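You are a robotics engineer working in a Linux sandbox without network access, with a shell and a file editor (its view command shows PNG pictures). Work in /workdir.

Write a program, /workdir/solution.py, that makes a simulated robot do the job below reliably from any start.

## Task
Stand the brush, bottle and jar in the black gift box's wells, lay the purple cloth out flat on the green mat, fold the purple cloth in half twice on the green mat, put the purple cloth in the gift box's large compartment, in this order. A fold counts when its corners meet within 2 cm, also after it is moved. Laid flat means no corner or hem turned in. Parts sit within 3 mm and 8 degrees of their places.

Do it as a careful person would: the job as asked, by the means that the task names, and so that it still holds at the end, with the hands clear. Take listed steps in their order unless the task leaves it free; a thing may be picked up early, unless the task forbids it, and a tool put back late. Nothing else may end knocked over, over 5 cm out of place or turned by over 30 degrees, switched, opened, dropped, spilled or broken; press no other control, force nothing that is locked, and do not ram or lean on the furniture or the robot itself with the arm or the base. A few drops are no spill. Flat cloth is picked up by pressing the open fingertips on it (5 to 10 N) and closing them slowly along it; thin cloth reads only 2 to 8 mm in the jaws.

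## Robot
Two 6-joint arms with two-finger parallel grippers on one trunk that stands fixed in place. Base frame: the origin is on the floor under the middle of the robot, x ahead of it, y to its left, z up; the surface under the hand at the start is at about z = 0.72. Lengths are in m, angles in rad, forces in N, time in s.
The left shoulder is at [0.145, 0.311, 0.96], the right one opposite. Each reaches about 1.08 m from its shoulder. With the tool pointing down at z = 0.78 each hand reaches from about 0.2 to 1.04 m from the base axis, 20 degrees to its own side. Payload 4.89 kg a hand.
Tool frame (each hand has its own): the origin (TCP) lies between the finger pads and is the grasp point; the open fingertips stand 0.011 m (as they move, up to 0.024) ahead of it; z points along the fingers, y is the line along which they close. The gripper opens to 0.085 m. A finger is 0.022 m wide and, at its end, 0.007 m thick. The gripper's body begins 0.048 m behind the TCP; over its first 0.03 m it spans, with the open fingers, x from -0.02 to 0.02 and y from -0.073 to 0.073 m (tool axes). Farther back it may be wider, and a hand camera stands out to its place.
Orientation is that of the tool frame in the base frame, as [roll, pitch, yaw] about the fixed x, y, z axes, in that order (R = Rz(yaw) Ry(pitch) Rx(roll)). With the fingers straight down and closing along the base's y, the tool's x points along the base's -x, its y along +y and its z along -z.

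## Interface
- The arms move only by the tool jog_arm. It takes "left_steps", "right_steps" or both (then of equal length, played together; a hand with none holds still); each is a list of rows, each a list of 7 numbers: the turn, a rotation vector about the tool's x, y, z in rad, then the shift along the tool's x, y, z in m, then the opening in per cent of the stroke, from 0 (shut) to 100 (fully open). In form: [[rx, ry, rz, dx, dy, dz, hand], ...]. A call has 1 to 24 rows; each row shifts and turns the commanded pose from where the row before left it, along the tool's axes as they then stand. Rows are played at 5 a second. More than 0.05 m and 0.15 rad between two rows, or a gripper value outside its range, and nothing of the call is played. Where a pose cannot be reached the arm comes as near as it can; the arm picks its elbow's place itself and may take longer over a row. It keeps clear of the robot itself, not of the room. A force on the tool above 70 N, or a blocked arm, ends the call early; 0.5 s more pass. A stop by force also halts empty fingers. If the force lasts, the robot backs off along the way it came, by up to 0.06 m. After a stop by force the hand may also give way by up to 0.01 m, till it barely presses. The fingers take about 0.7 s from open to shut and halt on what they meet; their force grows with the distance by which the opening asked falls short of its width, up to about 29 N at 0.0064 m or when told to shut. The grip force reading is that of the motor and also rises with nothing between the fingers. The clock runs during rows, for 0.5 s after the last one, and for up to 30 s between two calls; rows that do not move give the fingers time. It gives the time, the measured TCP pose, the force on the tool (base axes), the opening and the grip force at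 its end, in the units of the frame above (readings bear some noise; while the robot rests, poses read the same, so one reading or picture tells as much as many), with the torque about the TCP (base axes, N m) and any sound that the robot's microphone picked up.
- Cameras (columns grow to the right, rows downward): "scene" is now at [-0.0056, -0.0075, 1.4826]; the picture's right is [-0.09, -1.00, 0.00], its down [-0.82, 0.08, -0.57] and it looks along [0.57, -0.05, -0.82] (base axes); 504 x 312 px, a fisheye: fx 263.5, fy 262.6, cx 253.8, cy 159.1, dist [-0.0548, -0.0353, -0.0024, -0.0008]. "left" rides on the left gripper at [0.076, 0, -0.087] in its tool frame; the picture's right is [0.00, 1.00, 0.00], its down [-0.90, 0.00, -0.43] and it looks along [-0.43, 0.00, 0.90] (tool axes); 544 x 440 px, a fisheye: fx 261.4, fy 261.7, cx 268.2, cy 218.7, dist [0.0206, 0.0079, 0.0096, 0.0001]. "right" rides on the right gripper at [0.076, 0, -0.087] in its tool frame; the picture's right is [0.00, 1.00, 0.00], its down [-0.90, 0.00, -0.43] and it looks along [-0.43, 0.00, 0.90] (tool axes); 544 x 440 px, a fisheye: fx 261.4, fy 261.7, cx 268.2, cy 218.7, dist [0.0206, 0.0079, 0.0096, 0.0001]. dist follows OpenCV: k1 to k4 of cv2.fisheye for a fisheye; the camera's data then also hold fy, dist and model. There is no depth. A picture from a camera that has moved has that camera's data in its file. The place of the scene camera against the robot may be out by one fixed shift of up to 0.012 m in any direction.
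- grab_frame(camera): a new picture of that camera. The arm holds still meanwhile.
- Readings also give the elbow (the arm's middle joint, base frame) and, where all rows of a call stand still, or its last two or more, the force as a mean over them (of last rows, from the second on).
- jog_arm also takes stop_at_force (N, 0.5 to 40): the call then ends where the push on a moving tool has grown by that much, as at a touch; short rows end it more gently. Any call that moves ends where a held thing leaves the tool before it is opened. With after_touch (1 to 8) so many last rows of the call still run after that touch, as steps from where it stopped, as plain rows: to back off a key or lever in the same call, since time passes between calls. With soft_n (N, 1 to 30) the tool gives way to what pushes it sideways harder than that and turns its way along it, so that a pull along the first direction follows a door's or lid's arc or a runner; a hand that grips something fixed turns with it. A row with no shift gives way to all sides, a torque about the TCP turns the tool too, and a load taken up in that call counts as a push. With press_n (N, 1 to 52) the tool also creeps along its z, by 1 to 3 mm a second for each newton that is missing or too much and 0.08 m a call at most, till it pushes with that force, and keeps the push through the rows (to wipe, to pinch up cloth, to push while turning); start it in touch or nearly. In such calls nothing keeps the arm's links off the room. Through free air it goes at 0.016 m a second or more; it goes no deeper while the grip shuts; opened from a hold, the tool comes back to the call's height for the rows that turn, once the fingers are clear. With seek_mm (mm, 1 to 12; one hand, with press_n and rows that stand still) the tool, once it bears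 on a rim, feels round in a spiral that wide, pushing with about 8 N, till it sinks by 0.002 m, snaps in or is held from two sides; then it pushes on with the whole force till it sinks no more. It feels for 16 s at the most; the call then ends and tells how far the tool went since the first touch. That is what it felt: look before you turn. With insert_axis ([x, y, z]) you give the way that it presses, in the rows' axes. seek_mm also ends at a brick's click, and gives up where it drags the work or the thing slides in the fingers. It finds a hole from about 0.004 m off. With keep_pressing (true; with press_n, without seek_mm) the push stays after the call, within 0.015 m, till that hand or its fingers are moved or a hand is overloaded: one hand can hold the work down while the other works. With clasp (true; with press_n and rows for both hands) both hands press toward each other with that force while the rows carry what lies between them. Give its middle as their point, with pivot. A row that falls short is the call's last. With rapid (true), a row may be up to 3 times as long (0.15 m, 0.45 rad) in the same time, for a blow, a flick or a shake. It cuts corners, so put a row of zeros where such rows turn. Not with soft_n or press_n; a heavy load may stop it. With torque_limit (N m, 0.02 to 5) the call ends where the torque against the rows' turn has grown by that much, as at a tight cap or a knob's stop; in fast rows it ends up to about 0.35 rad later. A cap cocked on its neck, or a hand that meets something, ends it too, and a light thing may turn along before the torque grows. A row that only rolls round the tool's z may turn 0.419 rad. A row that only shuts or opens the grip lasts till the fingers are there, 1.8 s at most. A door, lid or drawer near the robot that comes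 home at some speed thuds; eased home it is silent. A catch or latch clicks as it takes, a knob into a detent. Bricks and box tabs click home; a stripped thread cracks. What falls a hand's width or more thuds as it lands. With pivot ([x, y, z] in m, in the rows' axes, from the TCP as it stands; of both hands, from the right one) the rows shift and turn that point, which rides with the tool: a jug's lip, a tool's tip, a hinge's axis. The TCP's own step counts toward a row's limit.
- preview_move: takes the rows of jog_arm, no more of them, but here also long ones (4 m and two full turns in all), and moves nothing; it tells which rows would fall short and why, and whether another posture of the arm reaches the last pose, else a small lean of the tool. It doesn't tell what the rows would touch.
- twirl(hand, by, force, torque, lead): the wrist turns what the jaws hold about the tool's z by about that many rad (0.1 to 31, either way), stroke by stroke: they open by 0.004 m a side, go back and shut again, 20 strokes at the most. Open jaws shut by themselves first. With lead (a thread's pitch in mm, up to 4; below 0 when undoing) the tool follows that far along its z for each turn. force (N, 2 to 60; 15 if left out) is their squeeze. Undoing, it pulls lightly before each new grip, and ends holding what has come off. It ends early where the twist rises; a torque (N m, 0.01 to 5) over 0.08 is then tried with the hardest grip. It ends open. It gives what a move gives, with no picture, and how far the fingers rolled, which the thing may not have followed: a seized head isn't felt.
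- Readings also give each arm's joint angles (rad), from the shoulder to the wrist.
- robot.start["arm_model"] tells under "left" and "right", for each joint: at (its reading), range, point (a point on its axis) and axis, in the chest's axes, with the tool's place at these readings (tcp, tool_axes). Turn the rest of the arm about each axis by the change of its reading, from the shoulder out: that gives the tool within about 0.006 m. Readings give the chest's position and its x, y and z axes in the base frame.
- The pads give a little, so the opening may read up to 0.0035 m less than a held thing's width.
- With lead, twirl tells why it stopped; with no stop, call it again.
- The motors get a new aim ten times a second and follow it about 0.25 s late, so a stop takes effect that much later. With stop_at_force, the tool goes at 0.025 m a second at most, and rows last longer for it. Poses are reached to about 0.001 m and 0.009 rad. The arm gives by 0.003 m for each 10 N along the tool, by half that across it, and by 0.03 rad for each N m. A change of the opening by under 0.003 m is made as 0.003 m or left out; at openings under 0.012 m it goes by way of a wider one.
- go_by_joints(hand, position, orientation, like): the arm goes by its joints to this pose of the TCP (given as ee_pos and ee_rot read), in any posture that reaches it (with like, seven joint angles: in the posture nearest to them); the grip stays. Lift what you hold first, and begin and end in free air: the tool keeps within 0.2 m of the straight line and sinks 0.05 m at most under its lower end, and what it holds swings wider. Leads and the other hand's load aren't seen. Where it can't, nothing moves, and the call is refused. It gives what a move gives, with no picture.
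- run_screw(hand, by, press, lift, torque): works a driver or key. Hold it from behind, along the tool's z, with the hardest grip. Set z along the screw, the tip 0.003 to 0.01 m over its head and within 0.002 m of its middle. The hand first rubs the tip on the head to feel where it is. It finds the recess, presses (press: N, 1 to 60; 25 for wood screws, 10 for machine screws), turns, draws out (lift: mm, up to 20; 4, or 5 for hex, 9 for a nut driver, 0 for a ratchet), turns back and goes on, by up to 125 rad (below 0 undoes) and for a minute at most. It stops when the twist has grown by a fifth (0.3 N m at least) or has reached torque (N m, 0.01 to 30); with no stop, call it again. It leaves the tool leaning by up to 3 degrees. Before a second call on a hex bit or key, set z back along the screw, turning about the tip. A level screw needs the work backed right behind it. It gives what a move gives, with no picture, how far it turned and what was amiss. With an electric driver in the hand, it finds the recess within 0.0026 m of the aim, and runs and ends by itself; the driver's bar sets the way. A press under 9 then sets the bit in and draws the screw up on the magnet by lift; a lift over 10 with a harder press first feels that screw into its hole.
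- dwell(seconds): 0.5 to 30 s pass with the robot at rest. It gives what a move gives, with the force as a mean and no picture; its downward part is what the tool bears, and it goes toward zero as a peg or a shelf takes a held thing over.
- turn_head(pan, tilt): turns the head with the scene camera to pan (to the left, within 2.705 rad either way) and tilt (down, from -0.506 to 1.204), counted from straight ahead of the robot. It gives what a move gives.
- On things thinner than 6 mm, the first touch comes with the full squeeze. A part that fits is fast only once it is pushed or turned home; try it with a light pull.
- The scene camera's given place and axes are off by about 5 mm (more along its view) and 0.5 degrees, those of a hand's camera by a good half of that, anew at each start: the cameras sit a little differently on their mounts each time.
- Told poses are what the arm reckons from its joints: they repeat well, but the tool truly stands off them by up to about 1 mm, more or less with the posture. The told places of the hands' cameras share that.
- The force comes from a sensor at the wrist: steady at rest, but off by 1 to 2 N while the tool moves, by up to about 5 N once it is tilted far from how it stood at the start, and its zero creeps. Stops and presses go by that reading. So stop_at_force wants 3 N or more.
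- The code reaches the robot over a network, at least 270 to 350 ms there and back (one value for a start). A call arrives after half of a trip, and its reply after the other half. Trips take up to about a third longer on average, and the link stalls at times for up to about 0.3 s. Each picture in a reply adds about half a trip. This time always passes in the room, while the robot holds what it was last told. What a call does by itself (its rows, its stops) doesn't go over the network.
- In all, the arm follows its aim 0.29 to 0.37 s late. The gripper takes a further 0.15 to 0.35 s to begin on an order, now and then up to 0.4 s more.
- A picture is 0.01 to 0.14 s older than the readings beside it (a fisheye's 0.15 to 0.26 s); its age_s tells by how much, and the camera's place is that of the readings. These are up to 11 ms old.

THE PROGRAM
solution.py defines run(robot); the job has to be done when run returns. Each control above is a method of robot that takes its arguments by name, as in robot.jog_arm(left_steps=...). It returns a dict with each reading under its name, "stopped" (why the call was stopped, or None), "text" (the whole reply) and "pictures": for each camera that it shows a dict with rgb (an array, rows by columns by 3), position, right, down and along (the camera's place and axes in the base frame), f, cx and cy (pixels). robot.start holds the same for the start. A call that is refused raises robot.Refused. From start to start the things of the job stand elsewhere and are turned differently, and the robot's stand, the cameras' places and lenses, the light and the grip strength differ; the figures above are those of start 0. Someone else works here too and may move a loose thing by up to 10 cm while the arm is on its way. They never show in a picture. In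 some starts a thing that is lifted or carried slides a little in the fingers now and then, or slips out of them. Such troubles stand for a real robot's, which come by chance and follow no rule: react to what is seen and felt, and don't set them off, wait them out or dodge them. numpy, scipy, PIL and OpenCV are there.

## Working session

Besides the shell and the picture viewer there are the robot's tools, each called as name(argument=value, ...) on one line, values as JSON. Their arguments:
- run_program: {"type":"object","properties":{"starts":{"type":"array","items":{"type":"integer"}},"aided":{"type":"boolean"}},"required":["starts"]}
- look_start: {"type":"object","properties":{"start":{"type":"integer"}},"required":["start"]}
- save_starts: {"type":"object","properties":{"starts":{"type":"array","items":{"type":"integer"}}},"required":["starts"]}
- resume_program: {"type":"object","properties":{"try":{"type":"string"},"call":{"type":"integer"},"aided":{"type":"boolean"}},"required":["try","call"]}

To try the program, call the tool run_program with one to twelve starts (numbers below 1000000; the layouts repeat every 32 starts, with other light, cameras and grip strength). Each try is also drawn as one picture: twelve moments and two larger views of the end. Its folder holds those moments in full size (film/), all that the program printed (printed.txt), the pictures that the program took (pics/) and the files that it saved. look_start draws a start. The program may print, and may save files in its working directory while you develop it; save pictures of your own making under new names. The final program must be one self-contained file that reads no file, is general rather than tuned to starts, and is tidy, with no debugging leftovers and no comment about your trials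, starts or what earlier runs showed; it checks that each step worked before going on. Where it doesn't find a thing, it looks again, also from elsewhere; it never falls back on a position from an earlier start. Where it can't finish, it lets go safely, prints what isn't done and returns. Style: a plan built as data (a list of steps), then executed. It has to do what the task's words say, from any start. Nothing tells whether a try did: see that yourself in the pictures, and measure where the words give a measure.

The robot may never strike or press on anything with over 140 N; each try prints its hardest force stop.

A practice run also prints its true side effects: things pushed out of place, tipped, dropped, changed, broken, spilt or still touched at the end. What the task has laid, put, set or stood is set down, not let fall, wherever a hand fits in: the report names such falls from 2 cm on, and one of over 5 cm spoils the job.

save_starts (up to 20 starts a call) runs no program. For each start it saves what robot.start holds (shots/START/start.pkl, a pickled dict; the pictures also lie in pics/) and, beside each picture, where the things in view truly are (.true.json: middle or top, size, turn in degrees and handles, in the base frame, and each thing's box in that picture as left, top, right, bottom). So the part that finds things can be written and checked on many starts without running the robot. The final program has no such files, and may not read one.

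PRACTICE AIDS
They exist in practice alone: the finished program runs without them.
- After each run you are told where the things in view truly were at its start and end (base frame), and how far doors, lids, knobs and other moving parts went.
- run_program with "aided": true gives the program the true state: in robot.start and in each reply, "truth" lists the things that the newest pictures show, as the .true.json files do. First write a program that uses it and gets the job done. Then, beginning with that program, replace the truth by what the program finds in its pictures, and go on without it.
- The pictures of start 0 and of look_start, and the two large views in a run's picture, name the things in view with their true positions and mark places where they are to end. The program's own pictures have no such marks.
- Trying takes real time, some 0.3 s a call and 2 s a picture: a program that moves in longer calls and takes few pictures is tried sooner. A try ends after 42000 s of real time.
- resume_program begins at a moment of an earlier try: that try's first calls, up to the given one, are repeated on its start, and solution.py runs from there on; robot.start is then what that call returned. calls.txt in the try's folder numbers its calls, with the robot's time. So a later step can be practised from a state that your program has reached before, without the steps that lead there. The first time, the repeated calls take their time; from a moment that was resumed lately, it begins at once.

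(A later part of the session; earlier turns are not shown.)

```bash
cd /workdir && cat dev/core.py dev/arms.py
```

```text
import contextlib
import copy
import functools
import itertools
from collections import namedtuple

import cv2
import numpy as np
from scipy import ndimage, optimize
from scipy.spatial.transform import Rotation

HANDS = ("left", "right")
OTHER = {"left": "right", "right": "left"}
TABLE = 0.72
UP = np.array([0.0, 0.0, 1.0])


class Trouble(Exception):
    """A step did not work out and has to be taken up again."""


# ---------------------------------------------------------------- geometry

def unit(v):
    v = np.asarray(v, float)
    return v / (np.linalg.norm(v) + 1e-12)


def length(v):
    return float(np.linalg.norm(v))


def wrap(angle, period=2 * np.pi):
    return (angle + period / 2) % period - period / 2


def heading(angle):
    return np.array([np.cos(angle), np.sin(angle)])


def bearing(v):
    return float(np.arctan2(v[1], v[0]))


def leftward(v):
    return np.array([-v[1], v[0]])


def turned(vector):
    return Rotation.from_rotvec(vector).as_matrix()


def at_height(xy, z):
    xy = np.asarray(xy, float)
    return np.concatenate([xy, np.full(xy.shape[:-1] + (1,), z)], -1)


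class Frame:
    """A place with three axes."""

    def __init__(self, place, axes):
        self.place, self.axes = np.asarray(place, float), np.asarray(axes, float)

    def __call__(self, points):
        return np.asarray(points, float) @ self.axes.T + self.place

    def __mul__(self, other):
        return Frame(self(other.place), self.axes @ other.axes)

    def inverse(self):
        return Frame(-self.place @ self.axes, self.axes.T)

    def nudged(self, change):
        """Shifted by the first three numbers and turned by the last three, in the base's axes."""
        return Frame(self.place + change[:3], turned(change[3:]) @ self.axes)

    def tilt(self):
        return float(np.arccos(np.clip(self.axes[2, 2], -1, 1)))


def pose(xy, z, yaw=0.0, lean=(0.0, 0.0)):
    """A hand's pose: its place, the way its camera faces, and the way its fingers lean off plumb."""
    return np.array([xy[0], xy[1], z, yaw, lean[0], lean[1]], float)


def shifted(q, xy=(0.0, 0.0), z=0.0, yaw=0.0):
    return q + pose(xy, z, yaw)


def frame_of(q):
    return Frame(q[:3], turned([q[5], -q[4], 0.0]) @ turned(UP * q[3]) @ np.diag([-1.0, 1.0, -1.0]))


def pose_of(frame):
    along = frame.axes[:, 2]
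    lean = unit(along[:2]) * np.arccos(np.clip(-along[2], -1, 1))
    plumb = turned([-lean[1], lean[0], 0.0]) @ frame.axes
    return pose(frame.place, frame.place[2], bearing(-plumb[:2, 0]), lean)


def refine(misfit, start, steps, rounds, scale=np.inf):
    """Gauss-Newton on misfit(x), which counts less and less beyond `scale`."""
    x = np.array(start, float)
    for _ in range(rounds):
        now = misfit(x)
        slopes = np.stack([misfit(x + step) - now for step in np.diag(steps)], 1)
        weights = 1 / np.sqrt(1 + (now / scale) ** 2)
        change = np.linalg.lstsq(slopes * weights[:, None], -now * weights, rcond=1e-4)[0]
        x += change / max(1.0, np.abs(change).max() / 12) * steps
        if np.abs(change).max() < 0.1:
            break
    return x


# ---------------------------------------------------------------- cameras

class View:
    """One fisheye picture with its camera's place."""

    WIDEST = 1.35            # the angle off its axis up to which the lens is described
    tinge = (0.0, 0.0)  # dbg

    def __init__(self, picture, opening, tinge):
        self.rgb = np.ascontiguousarray(picture["rgb"])
        self.place = np.array(picture["position"], float)
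        self.axes = np.array([picture["right"], picture["down"], picture["along"]], float).T
        self.focal = np.array([picture["f"], picture.get("fy", picture["f"])], float)
        self.middle = np.array([picture["cx"], picture["cy"]], float)
        self.dist = np.array(picture.get("dist", np.zeros(4)), float)
        self.opening, self.tinge = opening, tinge

    def remounted(self, error):
        """The same view from a camera that sits off by `error` (shift and turn in its own axes)."""
        view = copy.copy(self)
        view.place, view.axes = self.place + self.axes @ error[:3], self.axes @ turned(error[3:])
        return view

    def _bend(self, t):
        k, s = self.dist, t * t
        return t * (1 + s * (k[0] + s * (k[1] + s * (k[2] + s * k[3]))))

    def project(self, points):
        q = (np.asarray(points, float) - self.place) @ self.axes
        r = np.hypot(q[..., 0], q[..., 1]) + 1e-12
        t = np.minimum(np.arctan2(r, q[..., 2]), self.WIDEST)
        return q[..., :2] * (self._bend(t) / r)[..., None] * self.focal + self.middle

    def cast(self, points, z):
        """Where the points appear on the level z."""
        rays = np.asarray(points, float) - self.place
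        return (self.place + rays * ((z - self.place[2]) / np.minimum(rays[..., 2:], -1e-3)))[..., :2]

    def sample(self, image, points):
        px = self.project(points).astype(np.float32)
        return cv2.remap(image, px[..., 0], px[..., 1], cv2.INTER_LINEAR)

    def tints(self):
        """The logarithms of red over green, of blue over green, and of the brightness."""
        red, green, blue = np.log(cv2.GaussianBlur(self.rgb.astype(np.float32), (0, 0), 0.7) + 6).transpose(2, 0, 1)
        return red - green - self.tinge[0], blue - green - self.tinge[1], (red + green + blue) / 3

    def shows(self, points):
        """Which of the points lie in the picture, and not behind the camera's own gripper."""
        rows, columns = self.rgb.shape[:2]
        px = self.project(points)
        across, down = np.moveaxis((px - self.middle) / self.focal, -1, 0)
        seen = (px > 1).all(-1) & (px < (columns - 2, rows - 2)).all(-1) & (np.hypot(across, down) < 1.03)
        if self.opening is not None:
            across, gap = np.abs(across), self.opening / 0.27
            seen &= (down < 0.05 + 0.7 * self.opening) | (across < gap - 0.02) & (down < 0.52) \
                | (across > gap + 0.14 + 1.2 * np.maximum(down - 0.1, 0)) & (down < 0.3)
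        return seen


class Chart:
    """A square grid on a level; its columns run along x, its rows along y."""

    def __init__(self, centre, half, cell, z=TABLE):
        self.cell, self.z = cell, z
        self.size = int(round(2 * half / cell))
        self.origin = np.asarray(centre[:2], float) - half
        self.points = at_height(self.place(np.stack(np.meshgrid(*[np.arange(self.size)] * 2), -1)), z)

    def place(self, cells):
        return self.origin + np.asarray(cells, float) * self.cell

    def cells(self, xy):
        return (np.asarray(xy, float) - self.origin) / self.cell

    def patches(self, mask):
        """The outlines of the mask's patches with their areas, largest first."""
        outlines = cv2.findContours(mask.astype(np.uint8), cv2.RETR_EXTERNAL, cv2.CHAIN_APPROX_NONE)[0]
        found = [(self.place(outline[:, 0]), cv2.contourArea(outline) * self.cell ** 2) for outline in outlines]
        return sorted(found, key=lambda patch: -patch[1])


def rectangle_round(points):
    """The corners of the least rectangle round the points, anticlockwise."""
    corners = cv2.boxPoints(cv2.minAreaRect((points * 1000).astype(np.float32))).astype(float) / 1000
    return corners if leftward(corners[1] - corners[0]) @ (corners[2] - corners[1]) > 0 else corners[::-1]


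# ---------------------------------------------------------------- the arms

STROKE = 0.085


def fingertip(opening):
    """How far the fingertips stand ahead of the TCP."""
    return 0.024 - 0.013 * (max(opening - 0.01, 0) / 0.075) ** 2


def gripper_blocks(opening):
    """The gripper with its camera as blocks (low and high corner) in the tool's frame, for y >= 0."""
    tip, gap = fingertip(opening), opening / 2
    return np.array([[(-0.011, gap, tip - 0.038), (0.011, gap + 0.0075, tip)],
                     [(-0.014, gap, tip - 0.045), (0.014, gap + 0.016, tip - 0.026)],
                     [(-0.02, gap, -0.048), (0.02, gap + 0.031, tip - 0.045)],
                     [(-0.02, 0, -0.078), (0.02, max(gap + 0.031, 0.06), -0.048)],
                     [(-0.042, 0, -0.3), (0.042, 0.046, -0.078)],
                     [(0.04, 0, -0.13), (0.1, 0.025, -0.078)]])


def clearance(q, opening, points):
    """How far a gripper at q keeps from the points, and (but for its fingertips) from the table."""
    blocks, tool = gripper_blocks(opening), frame_of(q)
    middles, halves = blocks.mean(1), (blocks[:, 1] - blocks[:, 0]) / 2
    upward = tool.axes[2] * (1, np.sign(-tool.axes[2, 1]), 1)
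    above = (q[2] + middles @ upward - halves @ np.abs(upward))[1:].min() - TABLE
    local = tool.inverse()(points)
    local[:, 1] = np.abs(local[:, 1])
    outside = np.abs(local[:, None] - middles) - halves
    apart = np.linalg.norm(np.maximum(outside, 0), axis=2) + np.minimum(outside.max(2), 0)
    return min(above - 0.01, apart.min(initial=1.0))


class Slip(Trouble):
    """What a hand held has left it."""


class Stuck(Trouble):
    """An arm cannot go where it was to."""


class Arms:
    """Both arms, moved through poses in the base frame."""

    UPPER_ARM, FOREARM = 0.425, 0.3922
    REACH = 0.800            # shoulder to first wrist joint, a little short of a straight elbow
    FOLDED = 0.195           # the same with the elbow bent as far as it goes
    WRIST_SIDE, WRIST_OUT, WRIST_BACK = 0.1333, 0.0997, 0.242
    ROLL = 2.9

    def __init__(self, robot):
        self.robot = robot
        self.readings = dict(robot.start)
        self.grip = {hand: STROKE for hand in HANDS}
        self.mount = {camera: np.zeros(6) for camera in HANDS + ("scene",)}
        self.tinge = dict.fromkeys(self.mount, (0.0, 0.0))
        chest = np.array(robot.start["chest position"])
        self.shoulder = {hand: chest + robot.start["arm_model"][hand]["point"][0] for hand in HANDS}

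    def call(self, control, **arguments):
        try:
            reply = getattr(self.robot, control)(**arguments)
        except self.robot.Refused as refusal:
            raise Trouble(f"{control} was refused: {refusal}") from None
        self.readings.update(reply)
        DBG.note(reply)  # dbg
        return reply

    def look(self, camera):
        picture = self.call("grab_frame", camera=camera)["pictures"][camera]
        view = View(picture, self.opening(camera) if camera in HANDS else None, self.tinge[camera]).remounted(self.mount[camera])
        DBG.saw(self, camera, view)  # dbg
        return view

    def place(self, hand):
        return np.array(self.readings[hand + "_ee_pos"], float)

    def frame(self, hand):
        return Frame(self.place(hand), Rotation.from_euler("xyz", self.readings[hand + "_ee_rot"]).as_matrix())

    def opening(self, hand):
        return self.readings[hand + "_opening"]

    def squeeze(self, hand):
        return self.readings[hand + "_grasp_force"]

    def pose(self, hand):
        q = pose_of(self.frame(hand))
        roll = self.readings[hand + "_joint angles"][6] * (1 if hand == "left" else -1)
        about = self.posture(hand, q)[0] + roll
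        q[3] = about + wrap(q[3] - about)
        return q

    def posture(self, hand, q):
        """The way the arm points with the hand at q, and how far out and up its forearm ends."""
        along = frame_of(q).axes[:, 2]
        wrist = q[:3] - self.WRIST_BACK * along - self.shoulder[hand]
        side = self.WRIST_SIDE * (1 if hand == "left" else -1)
        azimuth = bearing(wrist) + np.arcsin(np.clip(side / length(wrist[:2]), -1, 1))
        joint = wrist - self.WRIST_OUT * unit(np.cross(along, at_height(leftward(heading(azimuth)), 0)))
        return azimuth, np.array([joint[:2] @ heading(azimuth), joint[2]])

    def stretch(self, hand, q):
        """By how much q is too far for the arm."""
        return length(self.posture(hand, q)[1]) - self.REACH

    def cramp(self, hand, q):
        """By how much q is too near for the arm."""
        return self.FOLDED - length(self.posture(hand, q)[1])

    def links(self, hand, q):
        """Points along the arm, from the shoulder to the wrist, with the hand at q."""
        azimuth, end = self.posture(hand, q)
        span = length(end)
        rise = np.arccos(np.clip((self.UPPER_ARM ** 2 + span ** 2 - self.FOREARM ** 2) / (2 * self.UPPER_ARM * span), -1, 1))
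        in_plane = np.linspace(self.UPPER_ARM * heading(bearing(end) + rise), end, 6)
        points = self.shoulder[hand] + in_plane @ np.array([at_height(heading(azimuth), 0), UP])
        aside = at_height(leftward(heading(azimuth)), 0) * self.WRIST_SIDE * (-1 if hand == "left" else 1)
        upper_arm = np.linspace(self.shoulder[hand], points[0], 4) + aside
        return np.vstack([upper_arm, points, points[-1] + aside / 2, points[-1] + aside, frame_of(q)(-UP * self.WRIST_BACK)])

    def clear_of(self, hand, q, opening, points):
        """How far the gripper and the arm keep from the points, with the hand at q."""
        free = clearance(q, opening, points)
        if length(q[4:]) > 0.4:
            free = min(free, np.linalg.norm(self.links(hand, q)[7:, None] - points, axis=2).min() - 0.075)
        return free

    def apart(self, poses):
        """How much room is left between the two arms with the hands at these poses."""
        gripper = np.array([(0, 0, 0), (0, 0.04, -0.06), (0, -0.04, -0.06), (0.08, 0, -0.1), (0, 0, -0.16)])
        radii = np.append(np.full(13, 0.065), [0.03, 0.04, 0.04, 0.04, 0.055])
        first, second = (np.vstack([self.links(hand, q), frame_of(q)(gripper)]) for hand, q in poses.items())
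        return (np.linalg.norm(first[:, None] - second, axis=2) - radii[:, None] - radii).min()

    def azimuth(self, hand, xy):
        return self.posture(hand, pose(xy, TABLE))[0]

    def unwound(self, hand, q, period=2 * np.pi):
        """Of the poses that do the same as q, the one that turns the wrist least."""
        ahead = self.posture(hand, q)[0]
        return shifted(q, yaw=ahead + wrap(q[3] - ahead, period) - q[3])

    def twist(self, hand, q):
        return abs(q[3] - self.posture(hand, q)[0])

    def leaned(self, hand, q, way=None, most=1.2):
        """q, leaning further (outward, or along `way`) just enough to be reached; None if that fails."""
        way = unit(q[:2] - self.shoulder[hand][:2]) if way is None else way

        def excess(lean):
            return self.stretch(hand, q + pose((0, 0), 0, 0, way * lean))
        if excess(0.0) <= 0:
            return q
        if excess(most) > 0:
            return None
        return q + pose((0, 0), 0, 0, way * optimize.brentq(excess, 0.0, most, xtol=1e-3))

    def drawn_in(self, hand, q):
        """q, drawn toward the shoulder as far as the arm needs to reach it."""
        inward = unit(self.shoulder[hand][:2] - q[:2])
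        return next((near for near in (shifted(q, inward * by) for by in np.arange(0, 0.3, 0.01)) if self.stretch(hand, near) <= 0), q)

    def within_reach(self, hand, q):
        """The nearest pose to q that the arm reaches: leaning outward, and drawn in if that is too little."""
        inward = unit(self.shoulder[hand][:2] - q[:2])
        q = q + pose((0, 0), 0, 0, inward * np.clip(self.cramp(hand, q) / self.WRIST_BACK, 0, 0.5))
        most = max(np.interp(q[2] - TABLE, (0.1, 0.18), (0.9, 1.2)) - length(q[4:]), 0.01)
        for step in range(150):
            reached = self.leaned(hand, shifted(q, inward * 0.004 * step), most=most)
            if reached is not None:
                ahead = self.posture(hand, reached)[0]
                return shifted(reached, yaw=np.clip(q[3], ahead - self.ROLL, ahead + self.ROLL) - q[3])
        return q

    def play(self, paths, **options):
        """Play one (pose, opening) a row for each hand named; returns why it stopped, or None."""
        rows = {hand: [] for hand in paths}
        for hand, path in paths.items():
            before = self.frame(hand)
            for q, opening in path:
                step = before.inverse() * frame_of(q)
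                rows[hand].append([*Rotation.from_matrix(step.axes).as_rotvec(), *step.place, 100 * opening / STROKE])
                before = frame_of(q)
        count = len(next(iter(rows.values())))
        for first in range(0, count, 24):
            reply = self.call("jog_arm", **{hand + "_steps": rows[hand][first:first + 24] for hand in rows}, **options)
            for hand in rows:
                self.grip[hand] = paths[hand][min(first + 24, count) - 1][1]
            if reply.get("stopped"):
                "as much as was asked" in reply["stopped"] or DBG.log("stopped", reply["stopped"][:130])  # dbg
                return reply["stopped"]
        return None

    def paths(self, routes, step=0.045):
        """Each hand's poses, row by row and in step with the other, from where it is through its route."""
        def steps(first, last):
            jumps = last - first
            count = max(np.linalg.norm(jumps[:, :3], axis=1).max() / step, np.linalg.norm(jumps[:, 3:], axis=1).max() / 0.13)
            return np.linspace(first, last, max(int(np.ceil(count - 0.01)), 1) + 1)[1:]

        rows = [np.array([self.pose(hand) for hand in routes])]
        for leg in range(max(len(route) for route in routes.values())):
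            for row in steps(rows[-1], np.array([route[min(leg, len(route) - 1)] for route in routes.values()])):
                rows += list(steps(rows[-1], np.array([self.within_reach(hand, q) for hand, q in zip(routes, row)])))
        return dict(zip(routes, map(list, np.swapaxes(rows, 0, 1))))

    def least_gap(self, routes):
        """How near these routes bring the arms to each other, where that is nearer than they are."""
        still, paths = {hand: self.pose(hand) for hand in HANDS}, self.paths(routes)
        gaps = np.array([self.apart({**still, **dict(zip(paths, row))}) for row in zip(*paths.values())])
        return gaps[gaps < gaps[0] - 0.01].min(initial=np.inf)

    def move(self, routes, grips=None, step=0.045, rest=0, **options):
        """Take each hand named through its list of poses; returns why it stopped, or None."""
        grips, paths = {**self.grip, **(grips or {})}, self.paths(routes, step)
        if self.least_gap(routes) < -0.025:
            raise Stuck("the arms would get in each other's way")
        paths = {hand: path[1:] + [path[-1]] * rest for hand, path in paths.items()}
        stopped = self.play({hand: [(q, grips[hand]) for q in path] for hand, path in paths.items()}, **options)
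        if stopped and "left the tool" in stopped:
            raise Slip("it slipped from the fingers")
        shortfall = max(length(self.place(hand) - paths[hand][-1][:3]) for hand in paths)
        if shortfall > 0.006 and not stopped: DBG.log("SHORT", {h: (np.round(self.pose(h), 3), np.round(paths[h][-1], 3)) for h in paths}, self.readings["text"][:200])  # dbg
        if shortfall > 0.02 and "stop_at_force" not in options:
            raise Stuck("an arm was held up on its way")
        return stopped

    def go(self, hand, *route, grip=None, **options):
        return self.move({hand: route}, None if grip is None else {hand: grip}, **options)

    def set_grips(self, grips, rows=2):
        return self.play({hand: [(self.pose(hand), grip)] * rows for hand, grip in grips.items()})

    def raised(self, hand, z):
        """The hand's pose, lifted to z if it is lower."""
        return shifted(self.pose(hand), z=max(0.0, z - self.place(hand)[2]))
```

```bash
cd /workdir && cat dev/plan.py dev/e16.py dev/dbg.py dev/mk.sh
```

```text
# ---------------------------------------------------------------- the plan

# `action` is told how often it has just failed. `put_down` frees the hands after a failure.
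Step = namedtuple("Step", "aim action tries put_down")

LAY_OUT = "lay the purple cloth out flat on the green mat"


def make_plan(room):
    fitter, hands = Fitter(room), Pincher(room)
    spreader, folder = Spreader(hands), Folder(hands)
    DBG.folder = folder  # dbg
    return [
        Step("find the green mat and the gift box", room.survey, 4, fitter.put_down),
        Step("calibrate the hands' cameras", room.calibrate, 4, fitter.put_down),
        *(Step(f"stand the {part.name} in its well", functools.partial(fitter.stand, part), 10, fitter.put_down) for part in PARTS),
        Step(LAY_OUT, spreader.lay_flat, 2, spreader.put_down),
        Step("fold the purple cloth in half", folder.fold_once, 4, spreader.put_down),
        Step("fold the purple cloth in half again", folder.fold_again, 4, spreader.put_down),
        Step("put the purple cloth in the large compartment", folder.stow, 4, spreader.put_down),
        Step("see that the parts still stand in their wells", fitter.review, 4, fitter.put_down),
    ]


def carry_out(plan, room):
    """Take the steps in order, going back to laying the cloth out when it is spoilt; returns the aims that were not reached."""
    aims, index, attempt, setbacks = [step.aim for step in plan], 0, 0, 0
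    while index < len(plan):
        step = plan[index]
        try:
            DBG.log("STEP", step.aim, attempt, "real", round(time.time() - DBG.t0))  # dbg
            if step.aim == LAY_OUT: V["cap"] = min(V["cap"], DBG.now() + V["budget"])  # dbg
            step.action(attempt)
            index, attempt = index + 1, 0
        except Trouble as trouble:
            print(f"{step.aim}: {trouble}")
            DBG.log("TROUBLE", trouble)  # dbg
            with contextlib.suppress(Trouble):
                step.put_down()
            if isinstance(trouble, Stuck):
                room.park()
            attempt += 1
            if isinstance(trouble, Spoilt) and setbacks < 6:
                index, attempt, setbacks = aims.index(LAY_OUT), 0, setbacks + 1
            elif attempt == step.tries and step.aim.startswith("stand"): index, attempt = index + 1, 0  # dbg
            elif isinstance(trouble, Spoilt) or attempt == step.tries:
                break
    return aims[index:]


def run(robot):
    room = Workplace(robot)
    DBG.arms = room.arms; DBG.note(robot.start)  # dbg
    undone = carry_out(make_plan(room), room)
    room.park()
    print("Not done: " + "; ".join(undone) if undone else "Done.")

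ORDER = [34, 64, 69, 70, 72, 73, 75, 76, 78, 79, 81, 84]
K = ORDER.index(START) if START in ORDER else 0


def variant(k):
    return dict(budget=520, cap=1e9, edge=k % 2, lenient=True, run=[0.09, 0.09, 0.125][k % 3],
                fold1=[(0.052, 7, 0.026, 0.0045), (0.046, 7, 0.026, 0.0045)][k // 2 % 2],
                fold2=[(0.052, 10, 0.026, 0.0058), (0.046, 10, 0.026, 0.0058), (0.06, 10, 0.024, 0.0058), (0.052, 10, 0.026, 0.0075)][k % 4])


V = variant(K)
_run = run


def run(robot):
    DBG.log(V)
    try:
        _run(robot)
    except (Trouble, SystemExit) as t:
        DBG.log('END', t)
    except Exception:
        DBG.log(traceback.format_exc()); print('crash')
    DBG.log('real', time.time() - DBG.t0)

import time, os, pickle, traceback
class _Dbg:
    def __init__(self):
        self.f = open('log.txt', 'w'); self.n = 0; self.arms = None; self.truth = {}; self.t0 = time.time(); self.views = 0
        os.makedirs('d', exist_ok=True)
    def now(self):
        return self.arms.readings['t'] if self.arms else 0
    def log(self, *a):
        with np.printoptions(precision=4, suppress=True, linewidth=200):
            print('%6.1f' % self.now(), *a, file=self.f, flush=True)
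    def note(self, r):
        for t in r.get('truth') or []:
            self.truth[t['name']] = t
    def saw(self, arms, cam, view):
        self.arms = arms; self.note(arms.readings); self.views += 1
        view.id = self.views; view.cam = cam; self.last = view
        pickle.dump(dict(view={k: v for k, v in view.__dict__.items()}, truth=dict(self.truth), readings={k: v for k, v in arms.readings.items() if k not in ('pictures', 'truth', 'text', 'arm_model')}), open('d/v%03d.pkl' % self.views, 'wb'))
    def corners(self):
        t = self.truth.get('purple cloth')
        return None if t is None else np.array(t['own_corners'])
    def cloth(self, tag):
        t = self.truth.get('purple cloth')
        if t:
            c = np.array(t['own_corners'])
            self.log(tag, 'TRUE open', t['lies_open'], 'top', t['top_z'], 'sides', np.linalg.norm(c - np.roll(c, -1, 0), axis=1).round(3), t['own_corners'], {k: v for k, v in t.items() if k not in ('name','centre','corners','own_corners','lies_open','top_z','box')})
    def pic(self, tag, view, centre, half=0.27, marks=(), outline=None, z=0.722, size=360):
        ch = Chart(centre, half, 2 * half / size, z)
        im = view.sample(view.rgb, ch.points).copy()
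        P = lambda p: tuple(int(round(x)) for x in ch.cells(p[:2]))
        if outline is not None:
            for p in outline[::3]: cv2.circle(im, P(p), 0, (255, 255, 255), -1)
        c = self.corners()
        if c is not None:
            for p in c: cv2.circle(im, P(p), 4, (255, 255, 0), 1)
        for p in marks: cv2.drawMarker(im, P(p), (255, 0, 0), cv2.MARKER_CROSS, 9, 1)
        im = np.ascontiguousarray(im.transpose(1, 0, 2)[::-1, ::-1])
        self.save(tag, im)
    def save(self, tag, im):
        self.n += 1
        cv2.imwrite('d/%03d_%s.png' % (self.n, tag), im[..., ::-1])
    NAMES = {'brush': 'velvet brush', 'bottle': 'cleaner bottle', 'jar': 'stylus gel jar'}
    def box(self, box, share):
        t = self.truth.get('black gift box')
        self.log('box', round(share, 2), t and ((box.place - t['centre'] + UP * 0.015) * 1000).round(1), t and round(np.degrees(wrap(bearing(box.axes[:, 0]) - np.radians(t['yaw']))), 1), 'tilt', round(np.degrees(box.tilt()), 1))
    def part(self, tag, part, frame, overlap):
        t = self.truth.get(self.NAMES[part.name])
        self.log(tag, part.name, round(overlap, 2), frame and t and ((frame(UP * part.height / 2) - t['centre']) * 1000).round(1), frame and round(np.degrees(frame.tilt())), t and t['tilt'])
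    def inhand(self, tag, fitter, part, hand, held):
        v = fitter.arms.look(hand); t = self.truth.get(self.NAMES[part.name]); tool = fitter.arms.frame(hand)
        want = tool * held.inverse(); f, o = part_closely(part, [v], want, (3, 1.5, 0.8)); m = UP * part.height / 2
        self.log('  inhand', tag, 'v', v.id, 'true', t and ((t['centre'] - want(m)) @ tool.axes * 1000).round(1), t and t['tilt'], 'seen', ((f(m) - want(m)) @ tool.axes * 1000).round(1), round(o, 2), 'open', fitter.arms.opening(hand))
        self.save(tag + part.name, v.rgb[100:380, 130:410])
    def seat(self, part):
        t, b = self.truth.get(self.NAMES[part.name]), self.truth.get('black gift box')
        if t and b:
            self.log('  TRUE seat', part.name, ((np.array(t['centre']) - b['centre'] + UP * (0.015 - part.height / 2)) @ turned(UP * np.radians(b['yaw'])) * 1000).round(1), 'tilt', t['tilt'], 'box', b['centre'], b['yaw'])
    def state(self, tag, room, outline=None, half=0.22, marks=()):
        """true corners in the table's frame (out, to_box, height), mm"""
        t = self.truth.get('purple cloth')
        if t:
            c = np.array(t['own_corners']); r = np.c_[(c[:, :2] - room.mat) @ room.out, (c[:, :2] - room.mat) @ room.to_box, c[:, 2] - TABLE]
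            self.log(tag, 'v', self.views, 'open', t['lies_open'], 'top', round((t['top_z'] - TABLE) * 1000), 'sides', (np.linalg.norm(c - np.roll(c, -1, 0), axis=1) * 1000).round().astype(int), 'dg', (np.linalg.norm(c[:2] - c[2:], axis=1) * 1000).round().astype(int), (r * 1000).round().astype(int).tolist())
        if outline is not None:
            self.log('     seen', round(outline.share, 2), (outline.sides * 1000).round().astype(int), 'gaps', (outline.gaps * 1000).round().astype(int), (outline.faults * 1000).round().astype(int), 'flaw', round(outline.flaw() * 1000, 1))
            self.pic(tag, self.last, outline.centre, half, marks, None)
    def held(self, tag, arms, hands, way, pic=False):
        """true corners against the fingertips (along way, leftward, up), mm"""
        self.truth.pop('purple cloth', None); v = arms.look(hands[0])
        if self.corners() is None: arms.look('scene')
        c = self.corners()
        if c is None: return
        for h in hands:
            d = c - arms.frame(h)(UP * 0.024); near = np.argsort(np.linalg.norm(d, axis=1))[:2 if len(hands) == 2 else 4]
            self.log('    ', tag, h, 'opening', arms.opening(h), (np.c_[d[near, :2] @ way, d[near, :2] @ leftward(way), d[near, 2]] * 1000).round().astype(int).tolist())
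        if pic: self.save(tag, v.rgb[60:400, 100:440])
    def rel(self, tag, arms, hands, way, pic=False):
        """all true corners against the middle of the fingertips (along way, leftward, up), mm"""
        self.truth.pop('purple cloth', None); v = arms.look(hands[0])
        if self.corners() is None: arms.look('scene')
        c = self.corners()
        if c is None: return
        d = c - np.mean([arms.frame(h)(UP * 0.024) for h in hands], 0)
        self.log('    ', tag, 'v', v.id, [arms.opening(h) for h in hands], (np.c_[d[:, :2] @ way, d[:, :2] @ leftward(way), d[:, 2]] * 1000).round().astype(int).tolist())
        if pic: self.save(tag, v.rgb[20:420, 40:504])
    first = 0.0; packet = False
    def closeup(self, tag, hands, xy, height):
        hands.watch(hands.room.handiest(xy), xy, height, (-1.3, 1.3)); self.log('     closeup', tag, 'v', self.views)
    def folded(self, times, way):
        c = self.corners()
        if c is None: return 0.0
        R = np.c_[way, leftward(way)]
        if times == 1:
            pairs = min(([(0, 1), (3, 2)], [(0, 3), (1, 2)]), key=lambda ps: sum(length(c[a] - c[b]) for a, b in ps))
            self.log('FOLDED1', [(round(length(c[a] - c[b]) * 1000), (np.append((c[a] - c[b])[:2] @ R, (c[a] - c[b])[2]) * 1000).round().astype(int).tolist()) for a, b in pairs])
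            return max(length(c[a] - c[b]) for a, b in pairs)
        else:
            self.log('FOLDED2', round(np.linalg.norm(c[:, None] - c, axis=2).max() * 1000), (np.c_[(c - c.mean(0))[:, :2] @ R, c[:, 2] - TABLE] * 1000).round().astype(int).tolist())
DBG = _Dbg()
START = int(os.getcwd().split('start')[-1]) if 'start' in os.getcwd() else 0

#!/bin/sh
cd /workdir && cat dev/core.py dev/dbg.py dev/things.py dev/sheet.py dev/arms.py dev/room.py dev/parts.py dev/pinch.py dev/cloth.py dev/fold.py dev/plan.py dev/$1.py > solution.py && python -m pyflakes solution.py 2>/dev/null | head; python -c "import ast;ast.parse(open('/workdir/solution.py').read())"
```

```bash
cd /workdir && cat dev/cloth.py dev/sheet.py
```

```text
# ---------------------------------------------------------------- laying the cloth out flat

class Spreader:
    """Works the cloth from a heap to lying flat on the mat.

    The corner that trails when the cloth is drawn over the table comes to lie free; taken with the next
    corner along its hem, it lets the cloth hang open.
    """

    def __init__(self, hands):
        self.hands, self.room, self.arms = hands, hands.room, hands.arms
        self.drawn = None        # the way the cloth was last drawn over the table

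    def mat_spot(self):
        """Where on the mat the cloth's middle is to lie: clear of the box, and handy for both arms."""
        room, obstacles, lane = self.room, self.room.obstacles(), np.array([np.sign(self.room.middle) * 0.07, 0.0])

        def cost(offset):
            centre = room.spot(*offset)
            lean = max(length(self.hands.leaning(hand, centre + 0.125 * (room.out + side * room.left), 0.006)[4:])
                       for hand, side in zip(HANDS, (1, -1)))
            cramp = max(self.arms.cramp(hand, pose(centre + 0.125 * (side * room.left - room.out), TABLE + 0.03)) for hand, side in zip(HANDS, (1, -1)))
            margins = np.append(MAT / 2 - np.abs(offset) - SIDE / 2, free_from(obstacles, room.spot(*offset + lane), room.out, np.abs(lane) + SIDE / 2) - 0.015)
            return 1.5 * lean ** 2 + 3 * max(cramp, 0) + 12 * np.maximum(0.03 - margins, 0).sum() + length(centre - room.HANDY * room.out)
        return room.spot(*min(itertools.product(np.linspace(-0.055, 0.055, 9), np.linspace(-0.06, 0.06, 13)), key=cost))

    def work_spot(self):
        """The middle of a free stretch of table, handy for both arms."""
        room, obstacles = self.room, self.room.obstacles()

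        def cost(offset):
            centre = room.spot(*offset)
            nearest = centre[0] - 0.165 * abs(room.out[0]) - 0.15 * abs(room.left[0])
            strain = max(self.arms.stretch(hand, pose(centre + 0.15 * room.out, TABLE + 0.03)) for hand in HANDS)
            cramp = max(self.arms.cramp(hand, pose(centre - 0.16 * room.out, TABLE + 0.03)) for hand in HANDS)
            return 2.5 * max(cramp + 0.03, 0) + 30 * max(0.035 - free_from(obstacles, centre, room.out, (0.19, 0.22)), 0) + 15 * max(0.33 - nearest, 0) \
                + 3 * max(strain + 0.02, 0) + length(centre - (0.5, 0.0))
        outs = np.sign(room.middle) * np.linspace(0.0, 0.36, 25)
        return room.spot(*min(itertools.product(outs, np.linspace(-0.2, 0.2, 21)), key=cost))

    def turn_abreast(self, left, right):
        """The turn that brings hands at these two places side by side."""
        return wrap(bearing(self.room.left) - bearing(left[:2] - right[:2]))

    def beside(self, xy, span, turn=0.0):
        return {hand: xy + side * span / 2 * heading(bearing(self.room.left) + turn) for hand, side in zip(HANDS, (1, -1))}

    def abreast(self, xy, span, height, turns):
        """Both hands side by side over xy."""
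        return self.hands.legs(self.beside(xy, span), turns, self.room.out, [(0.0, height)])[0]

    def stretch(self, xy, height):
        """Lift the cloth with both hands and draw it just taut; returns the hands' distance and how they are turned."""
        arms, hands = self.arms, self.hands
        left, right = map(hands.fingertips, HANDS)
        turn, span, legs = self.turn_abreast(left, right), max(length(left - right) - 0.005, 0.11), []
        for share in np.linspace(0, 1, 2 + int(abs(turn) / 0.6)):
            turns = {hand: np.append(arms.pose(hand)[3] + share * turn, arms.pose(hand)[4:] * (1 - share ** 2)) for hand in HANDS}
            ends = self.beside((left + right)[:2] / 2, span, (share - 1) * turn)
            legs += hands.legs(ends, turns, self.room.out, [(0.0, 0.1 + 0.05 * share)])
        hands.carry(legs + [self.abreast(xy, span, height, turns)])
        free = OTHER[self.room.box_hand]
        hands.carry([{free: self.abreast(xy, min(span + 0.3, 0.86 - span), height, turns)[free]}], step=0.006, stop_at_force=3.5)
        taut = length(hands.fingertips("left") - hands.fingertips("right"))
        DBG.log("     span", round(span, 3), round(taut, 3)); DBG.held("taut", arms, HANDS, self.room.out)  # dbg
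        return taut, turns

    def set_down(self, finish, span, turns, lead, run):
        """Draw the stretched cloth out up to `finish`, and smooth out the corners that were held."""
        hands, ends = self.hands, self.beside(finish, span)
        inwards = {hand: -unit(lead + side * self.room.left) for hand, side in zip(HANDS, (1, -1))}
        back = {hand: ends[hand] + 0.012 * inwards[hand] for hand in HANDS}
        hands.draw_out(hands.legs(ends, turns, lead, trailing(0.25, run) + [(0.025, 0.045), (0.0, 0.032)])
                       + hands.legs(back, turns, lead, [(0.0, 0.01)], opening=0.06))
        hands.unpinch(inwards, 0.06, 0.6)
        self.drawn = lead

    def spread(self, lead):
        """Stretch the cloth between both hands, shake it and draw it out on the free table."""
        hands, middle = self.hands, self.work_spot()
        hands.seen_at = middle + 0.03 * lead
        span, turns = self.stretch(middle, 0.38)
        hands.carry([self.abreast(middle, span - 0.01, 0.38, turns)])
        hands.shake(HANDS)
        self.set_down(middle + 0.15 * lead, span - 0.008, turns, lead, 0.05)

    def lay_on_mat(self, lead):
        """Stretch the cloth by the corners of a hem and draw it out on the mat, that hem ahead."""
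        self.hands.seen_at = self.mat_spot()
        finish = self.hands.seen_at + lead * (SIDE / 2 - 0.04)
        span, turns = self.stretch(finish - lead * 0.33, 0.33)
        self.set_down(finish, span - 0.006, turns, lead, 0.12)

    def iron(self, outline):
        """Stroke outward the corner that is drawn in most; with the other corner of the near or far hem, if that can be done."""
        hands, worst = self.hands, outline.faults.argmax()
        partner = max(((worst + 1) % 4, worst - 1), key=lambda i: abs((outline.corners[i] - outline.corners[worst]) @ self.room.left))
        strokes = [pinch_at(outline.corners[i], -outline.outward[i], -0.001, 0.07)._replace(tip=-0.025) for i in (worst, partner)]
        for count in (2, 1):
            share = hands.easiest(strokes[:count])
            cost, poses = hands.best_poses(share)
            if poses and (cost < 1.8 or count == 1):
                DBG.log("     iron", count, worst, round(cost, 2))  # dbg
                hands.approach({hand: shifted(q, share[hand].inward * 0.029, 0.006) for hand, q in poses.items()}, dict.fromkeys(poses, 0.012))
                hands.unpinch({hand: stroke.inward for hand, stroke in share.items()}, 0.07, 0.5)
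                return True
        return False

    def slide(self, outline):
        """Press on the open cloth near both sides, and draw it to its place on the mat; False if that cannot be done."""
        room, hands, arms, goal = self.room, self.hands, self.arms, self.mat_spot()
        (right, left), (near, far) = outline.halving(room.left), outline.halving(room.out)
        ahead, turn = 0.38 * unit(goal - outline.middle) @ room.out, self.turn_abreast(left, right)
        starts = {hand: outline.middle + 0.8 * (side - outline.middle) + ahead * (far - near) for hand, side in zip(HANDS, (left, right))}
        ends = {hand: goal + turned(UP * turn)[:2, :2] @ (start - outline.middle) * 1.01 for hand, start in starts.items()}
        yaws = {hand: arms.azimuth(hand, (starts[hand] + ends[hand]) / 2) for hand in HANDS}
        first, last = ({hand: hands.reaching(hand, places[hand], 0.001, (yaws[hand] + by, 0, 0)) for hand in HANDS}
                       for places, by in ((starts, 0.0), (ends, turn)))
        free = min(free_from(room.obstacles(), xy, room.out, (SIDE / 2, SIDE / 2)) for xy in np.linspace(outline.middle, goal, 5)[1:-1])
        if abs(turn) > 0.4 or free < 0.005 or max(hands.awkward(first), hands.awkward(last)) > 1.5:
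            return False
        DBG.log("     slide", goal - outline.middle, round(turn, 2), hands.awkward(first), hands.awkward(last))  # dbg
        hands.approach(first, dict.fromkeys(HANDS, 0.012), outline)
        hands.touch_down(HANDS, 3)
        hands.seen_at = goal
        arms.play({hand: [(arms.pose(hand), 0.012)] * 3 for hand in HANDS}, press_n=4)
        arms.move({hand: [shifted(last[hand], z=arms.place(hand)[2] - first[hand][2])] for hand in HANDS}, step=0.015, press_n=4)
        arms.move({hand: [shifted(arms.pose(hand), z=0.05)] for hand in HANDS})
        return True

    def trail(self, hand):
        """Let the cloth hang from one hand and draw it out on the free table, away from the box."""
        room, arms, hands, middle = self.room, self.arms, self.hands, self.work_spot()
        middle += room.to_box * max(0.0, -0.12 - (middle - room.mat) @ room.to_box)
        yaw, hands.seen_at = arms.pose(hand)[3], middle - 0.05 * room.to_box

        def at(ahead, height):
            return {hand: hands.reaching(hand, middle - room.to_box * ahead, height, (yaw, 0, 0))}
        room.bring({}, staying=[hand])
        hands.carry([{hand: arms.raised(hand, TABLE + 0.4)}, at(-0.05, 0.47)])
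        hands.shake([hand])
        last = [at(0.13, 0.09), at(0.16, 0.016)] if hand == room.box_hand else [at(0.19, 0.04), at(0.26, 0.016)]
        hands.carry([at(-0.19, 0.39), at(-0.06, 0.28)] + last)

    def take_any(self, hands, pinches):
        """Make the first of the pinches that one of these hands can get at."""
        shares = [{hand: pinch} for hand in hands for pinch in pinches]
        self.hands.pinch(next((share for share in shares if self.hands.best_poses(share)[1]), shares[0]))

    def edge_pinch(self, outline, tip, toward):
        """A pinch along the very edge beside a tip, which takes only the outermost of several layers."""
        edge, way = outline.beside(tip.place, toward, 0.037)
        inward = max(leftward(way), -leftward(way), key=lambda side: outline.depth([edge + 0.01 * side])[0])
        return Pinch(edge + 0.004 * inward, way, 0.04, 0.0, 0.2)

    def take_up(self, outline, by_edge):
        """Take a heap with one hand, at a tip or by the edge beside one."""
        room = self.room
        tips = sorted(outline.tips(), key=lambda tip: 0.05 * abs(tip.angle - 1.4) - length(tip.place - outline.centre)
                      + room.dice.uniform(0, 0.03) * by_edge)
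        DBG.state("heap", room, outline, marks=[tips[0].place])  # dbg
        self.take_any([OTHER[room.box_hand], room.box_hand],
                      [self.edge_pinch(outline, tip, outline.centre + room.dice.normal(size=2)) if by_edge
                       else pinch_at(tip.place, tip.inward, 0.007, 0.048) for tip in tips])

    def open_out(self, hand):
        """Trail the cloth from the hand that holds it, take its far end with the other, and spread it."""
        hands = self.hands
        self.trail(hand)
        if hand == self.room.box_hand:
            return
        grip = hands.fingertips(hand)[:2]
        outline = hands.watch(OTHER[hand], grip + 0.3 * self.room.to_box, 0.28)
        if outline is None:
            raise Trouble("the purple cloth does not trail from the hand")
        tips = sorted(outline.tips(2.6), key=lambda tip: -length(tip.place - grip))
        pinches = [pinch_at(tip.place, tip.inward, 0.007, 0.048) for tip in tips]
        if length(tips[0].place - grip) > SIDE + 0.005:
            pinches[:0] = [self.edge_pinch(outline, tip, grip) if V["edge"] else pinch_at(tip.place, tip.inward, 0.003, 0.04) for tip in outline.shoulders(grip)]
        DBG.state("kite", self.room, outline, marks=[pinches[0].place]); DBG.log("     kite length", round(length(tips[0].place - grip), 3))  # dbg
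        self.take_any([OTHER[hand]], pinches)
        self.spread(self.room.out)

    def best_hem(self, outline, idle):
        """The pinches at the ends of the likeliest hem, their turn, the way to lead and the doubt; or None.

        The longer no headway has been made, the more the choice is left to chance.
        """
        room, best = self.room, (3.7, None)
        for doubt, ends in sorted(outline.hems(), key=lambda each: each[0])[:5]:
            behind = [0.0 if self.drawn is None else (outline.centre - end.place) @ self.drawn for end in ends]
            cost = doubt + 1.0 - (8 * max(behind) if self.drawn is not None and outline.share < 0.93 else 4 * outline.share - 2)
            cost += room.dice.uniform(-0.3, 0.3) * idle
            pinches = [pinch_at(end.place, end.inward, *((0.013, 0.044) if outline.share > 0.8 else (0.009, 0.04))) for end in ends]
            if outline.share < 0.58 and max(behind) > 0.05:
                apex = np.argmax(behind)
                pinches[apex] = self.edge_pinch(outline, ends[apex], ends[1 - apex].place)
                cost -= 8 * (abs(unit(ends[0].place - ends[1].place) @ self.drawn) - 0.7).clip(-0.1, 0.1)
            for lead, (left, right) in ((room.out, pinches[::-1]), (-room.out, pinches)):
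                turn, held = self.turn_abreast(left.place, right.place), dict(left=left, right=right)
                if abs(turn) < 1.9 and cost < best[0]:
                    total = cost + 0.3 * (self.hands.best_poses(held, turn)[0] + abs(turn) + (not self.ends_on_mat(lead)))
                    if total < best[0]:
                        best = (total, (held, turn, lead, doubt))
        DBG.log("     best hem", round(best[0], 2), "idle", idle, best[1] and (round(best[1][1], 2), best[1][2], round(best[1][3], 2)))  # dbg
        return best[1]

    def ends_on_mat(self, lead):
        """Whether there is table enough before the mat to draw the cloth onto it that way."""
        return self.room.middle * (lead @ self.room.out) < 0

    def put_down(self):
        """Lower whatever the hands still hold of the cloth to the table, and let go."""
        arms, hands = self.arms, self.hands
        for _ in range(3):
            with contextlib.suppress(Trouble):
                high = [hand for hand in hands.holding() if arms.place(hand)[2] > TABLE + 0.07]
                if high:
                    arms.move({hand: [hands.reaching(hand, hands.fingertips(hand)[:2], 0.03, (arms.pose(hand)[3], 0, 0))] for hand in high})
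                shut = [hand for hand in HANDS if arms.grip[hand] == 0]
                if shut:
                    hands.let_go(shut)
                return

    def lay_flat(self, attempt):
        arms, hands = self.arms, self.hands
        self.drawn, widest, idle, takes, touches, stubborn, leeway = None, 0.0, 0, 0, 0, 0, 0.005 + 0.01 * attempt
        for _ in range(36):
            if DBG.now() > V["cap"]: raise SystemExit  # dbg
            try:
                if len(hands.holding()) == 1 and arms.place(hands.holding()[0])[2] > TABLE + 0.12:
                    arms.set_grips({OTHER[hands.holding()[0]]: STROKE})
                    self.open_out(hands.holding()[0])
                self.put_down()
                outline = hands.find()
                if outline.share > 0.93 and outline.flaw() < 0.027:
                    DBG.state("rough", self.room, outline, 0.18)  # dbg
                    placed = self.room.within_mat(outline.points) > 0.006
                    if placed and outline.flaw() < leeway:
                        return
                    touches, leeway = touches + 1, leeway + placed * np.interp(leeway, (0.009, 0.011, 0.018), (0.0015, 0.0005, 0.0))
                    if touches <= 4 and (self.iron if placed else self.slide)(outline):
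                        continue
                    stubborn += placed
                idle = 0 if outline.share > min(widest + 0.04, 0.93) else idle + 1
                widest, touches = max(widest, outline.share), 0
                hem = self.best_hem(outline, idle) if idle < 1 + (outline.share > 0.56) + 3 * (outline.share > 0.7) and outline.share > 0.3 else None
                if hem is None or stubborn == 2:
                    self.take_up(outline, by_edge=takes % 2 == 1)
                    widest, takes, stubborn = 0.0, takes + 1, 0
                    self.open_out(hands.holding()[0])
                    continue
                pinches, turn, lead, doubt = hem
                DBG.state("hem", self.room, outline, marks=[each.place for each in pinches.values()])  # dbg
                hands.pinch(pinches, turn=turn)
                self.drawn = None
                (self.lay_on_mat if doubt < 1.0 and outline.share > 0.55 and self.ends_on_mat(lead) else self.spread)(lead)
            except Trouble as trouble:
                DBG.log("TROUBLE", trouble)  # dbg
                if isinstance(trouble, Stuck):
                    self.put_down()
                    self.room.park()
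        raise Trouble("the purple cloth does not come flat")

# ---------------------------------------------------------------- seeing the cloth

SIDE = 0.287                 # the cloth's edge

Tip = namedtuple("Tip", "place angle inward")


def purpleness(view):
    red, blue, _ = view.tints()
    return np.minimum(red + blue - 0.36, 2 * np.minimum(red + 0.03, blue - 0.15))


class Outline:
    """The cloth's outline from above, anticlockwise in even steps."""

    STEP = 0.002

    def __init__(self, points, cut_off):
        closed = np.vstack([points, points[:1]])
        run = np.append(0, np.cumsum(np.linalg.norm(np.diff(closed, axis=0), axis=1)))
        self.points = np.stack([np.interp(np.arange(0, run[-1], self.STEP), run, column) for column in closed.T], 1)
        shape = (self.points * 1000).astype(np.float32)
        if cv2.contourArea(shape, oriented=True) < 0:
            self.points = self.points[::-1]
        moments = cv2.moments(shape)
        self.share = moments["m00"] * 1e-6 / SIDE ** 2
        self.centre = np.array([moments["m10"], moments["m01"]]) / moments["m00"] / 1000
        self.cut_off = cut_off
        self.corners = self._fitted_corners()
        self.sides = np.linalg.norm(np.roll(self.corners, -1, 0) - self.corners, axis=1)
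        self.middle = self.corners.mean(0)
        self.outward = np.array([unit(corner - self.middle) for corner in self.corners])
        self.points_out = self.points[(self.points @ self.outward.T).argmax(0)]
        self.gaps = ((self.corners - self.points_out) * self.outward).sum(1)
        widths = [np.ptp(self.points[(self.points - point) @ way > -0.003] @ leftward(way)) for point, way in zip(self.points_out, self.outward)]
        self.faults = np.maximum(self.gaps, np.subtract(widths, 0.011))      # a corner that is turned in is blunt

    def _fitted_corners(self):
        """Where straight lines through the middle parts of the four sides meet."""
        rough, lines = rectangle_round(self.points), []
        for start, end in zip(rough, np.roll(rough, -1, 0)):
            way, span = unit(end - start), length(end - start)
            along, inward = (self.points - start) @ way, (self.points - start) @ leftward(way)
            on_side = (np.abs(along / span - 0.5) < 0.36) & (inward < 0.03)
            if on_side.sum() < 12:
                return rough
            slope, offset = np.polyfit(along[on_side], inward[on_side], 1)
            normal = leftward(way) - np.clip(slope, -0.3, 0.3) * way
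            lines.append((normal, normal @ start + offset))
        return np.array([np.linalg.solve([a[0], b[0]], [a[1], b[1]]) for a, b in zip(lines[-1:] + lines, lines)])

    def halving(self, way):
        """The middles of the two sides that `way` crosses, the second further that way."""
        middles = (self.corners + np.roll(self.corners, 1, 0)) / 2
        index = np.argmax([unit(each - self.middle) @ way for each in middles])
        return middles[index - 2], middles[index]

    def flaw(self):
        """By how much the outline falls short of the open cloth's: at a corner, along a hem or by being askew."""
        hems = np.linalg.norm(self.points_out - np.roll(self.points_out, 1, 0), axis=1)
        diagonals = np.linalg.norm(self.corners[:2] - self.corners[2:], axis=1)
        return max(self.faults.max(), SIDE - 0.003 - hems.min(), np.ptp(diagonals) / 2 - 0.005, np.ptp(self.sides) - 0.007)

    def beside(self, tip, toward, distance):
        """The edge so far from a tip toward another place, and the way along it."""
        index = np.linalg.norm(self.points - tip, axis=1).argmin()
        steps = np.array([distance - 0.02, distance, distance + 0.02]) / self.STEP
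        before, edge, after = min((self.points[(index + (side * steps).astype(int)) % len(self.points)] for side in (1, -1)),
                                  key=lambda points: length(points[2] - toward))
        return edge, unit(after - before)

    def depth(self, points):
        """How far inside the outline each point lies."""
        shape = (self.points * 1000).astype(np.float32)
        return np.array([cv2.pointPolygonTest(shape, tuple(point * 1000), True) for point in points]) / 1000

    def bends(self):
        """Every point of the outline, with the angle that it makes there."""
        ahead, behind = (np.arctan2(*(np.roll(self.points, shift, 0) - self.points).T[::-1]) for shift in (-12, 12))
        angles = (behind - ahead) % (2 * np.pi)
        return list(map(Tip, self.points, angles, heading(ahead + angles / 2).T))

    def tips(self, bluntest=2.4):
        """The places where the outline comes to a point."""
        bends = self.bends()
        angles = np.array([bend.angle for bend in bends])
        sharpest = ndimage.minimum_filter1d(angles, 18, mode="wrap")
        return [bends[i] for i in np.flatnonzero((angles == sharpest) & (angles < max(bluntest, angles.min() + 0.01)))]

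    def shoulders(self, grip):
        """Where cloth that trails from `grip` stands out most to either side of its tail, the wider side first."""
        rays = self.points - grip
        reach = np.linalg.norm(rays, axis=1)
        spread = (reach > 0.65 * reach.max()) * np.arctan2(rays @ leftward(rays[reach.argmax()]), rays @ rays[reach.argmax()])
        return [self.bends()[i] for i in sorted((spread.argmax(), spread.argmin()), key=lambda i: -abs(spread[i]))]

    def hems(self):
        """Pairs of tips that may be the two ends of one hem, each with how much speaks against that."""
        found = []
        for first, second in itertools.permutations(self.tips(2.5), 2):
            way, span = unit(second.place - first.place), length(second.place - first.place)
            if not 0.72 * SIDE < span < 1.08 * SIDE or leftward(way) @ (self.centre - first.place) < 0:
                continue
            bulge = np.abs(self.depth(np.linspace(first.place, second.place, 12))).max()
            inward = [unit(leftward(way) + way), unit(leftward(way) - way)]
            skew = sum(abs(wrap(bearing(tip.inward) - bearing(ideal))) + 0.5 * abs(tip.angle - 1.65)
                       for tip, ideal in zip((first, second), inward))
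            ends = [Tip(tip.place, tip.angle, unit(tip.inward + ideal)) for tip, ideal in zip((first, second), inward)]
            found.append((skew + 25 * bulge + 30 * max(0.0, 0.96 * SIDE - span), ends))
        return found


def cloth_outline(views, near, half=0.4, cell=0.0015, z=TABLE + 0.002):
    """The outline that all the views agree on, or None where they show no cloth."""
    chart = Chart(near, half, cell, z)
    score = np.min([np.where(view.shows(chart.points), view.sample(purpleness(view), chart.points), np.inf) for view in views], 0)
    unseen = np.isinf(score)
    mask = ndimage.binary_opening(ndimage.binary_closing((score > 0) & ~unseen, iterations=2))
    for points, area in chart.patches(mask)[:1]:
        if area > 0.003:
            columns, rows = chart.cells(points).round().astype(int).T
            cut_off = ndimage.binary_dilation(unseen, iterations=3, border_value=1)[rows, columns].any()
            return Outline(ndimage.gaussian_filter1d(points, 1.0, axis=0, mode="wrap"), bool(cut_off))
    return None
```

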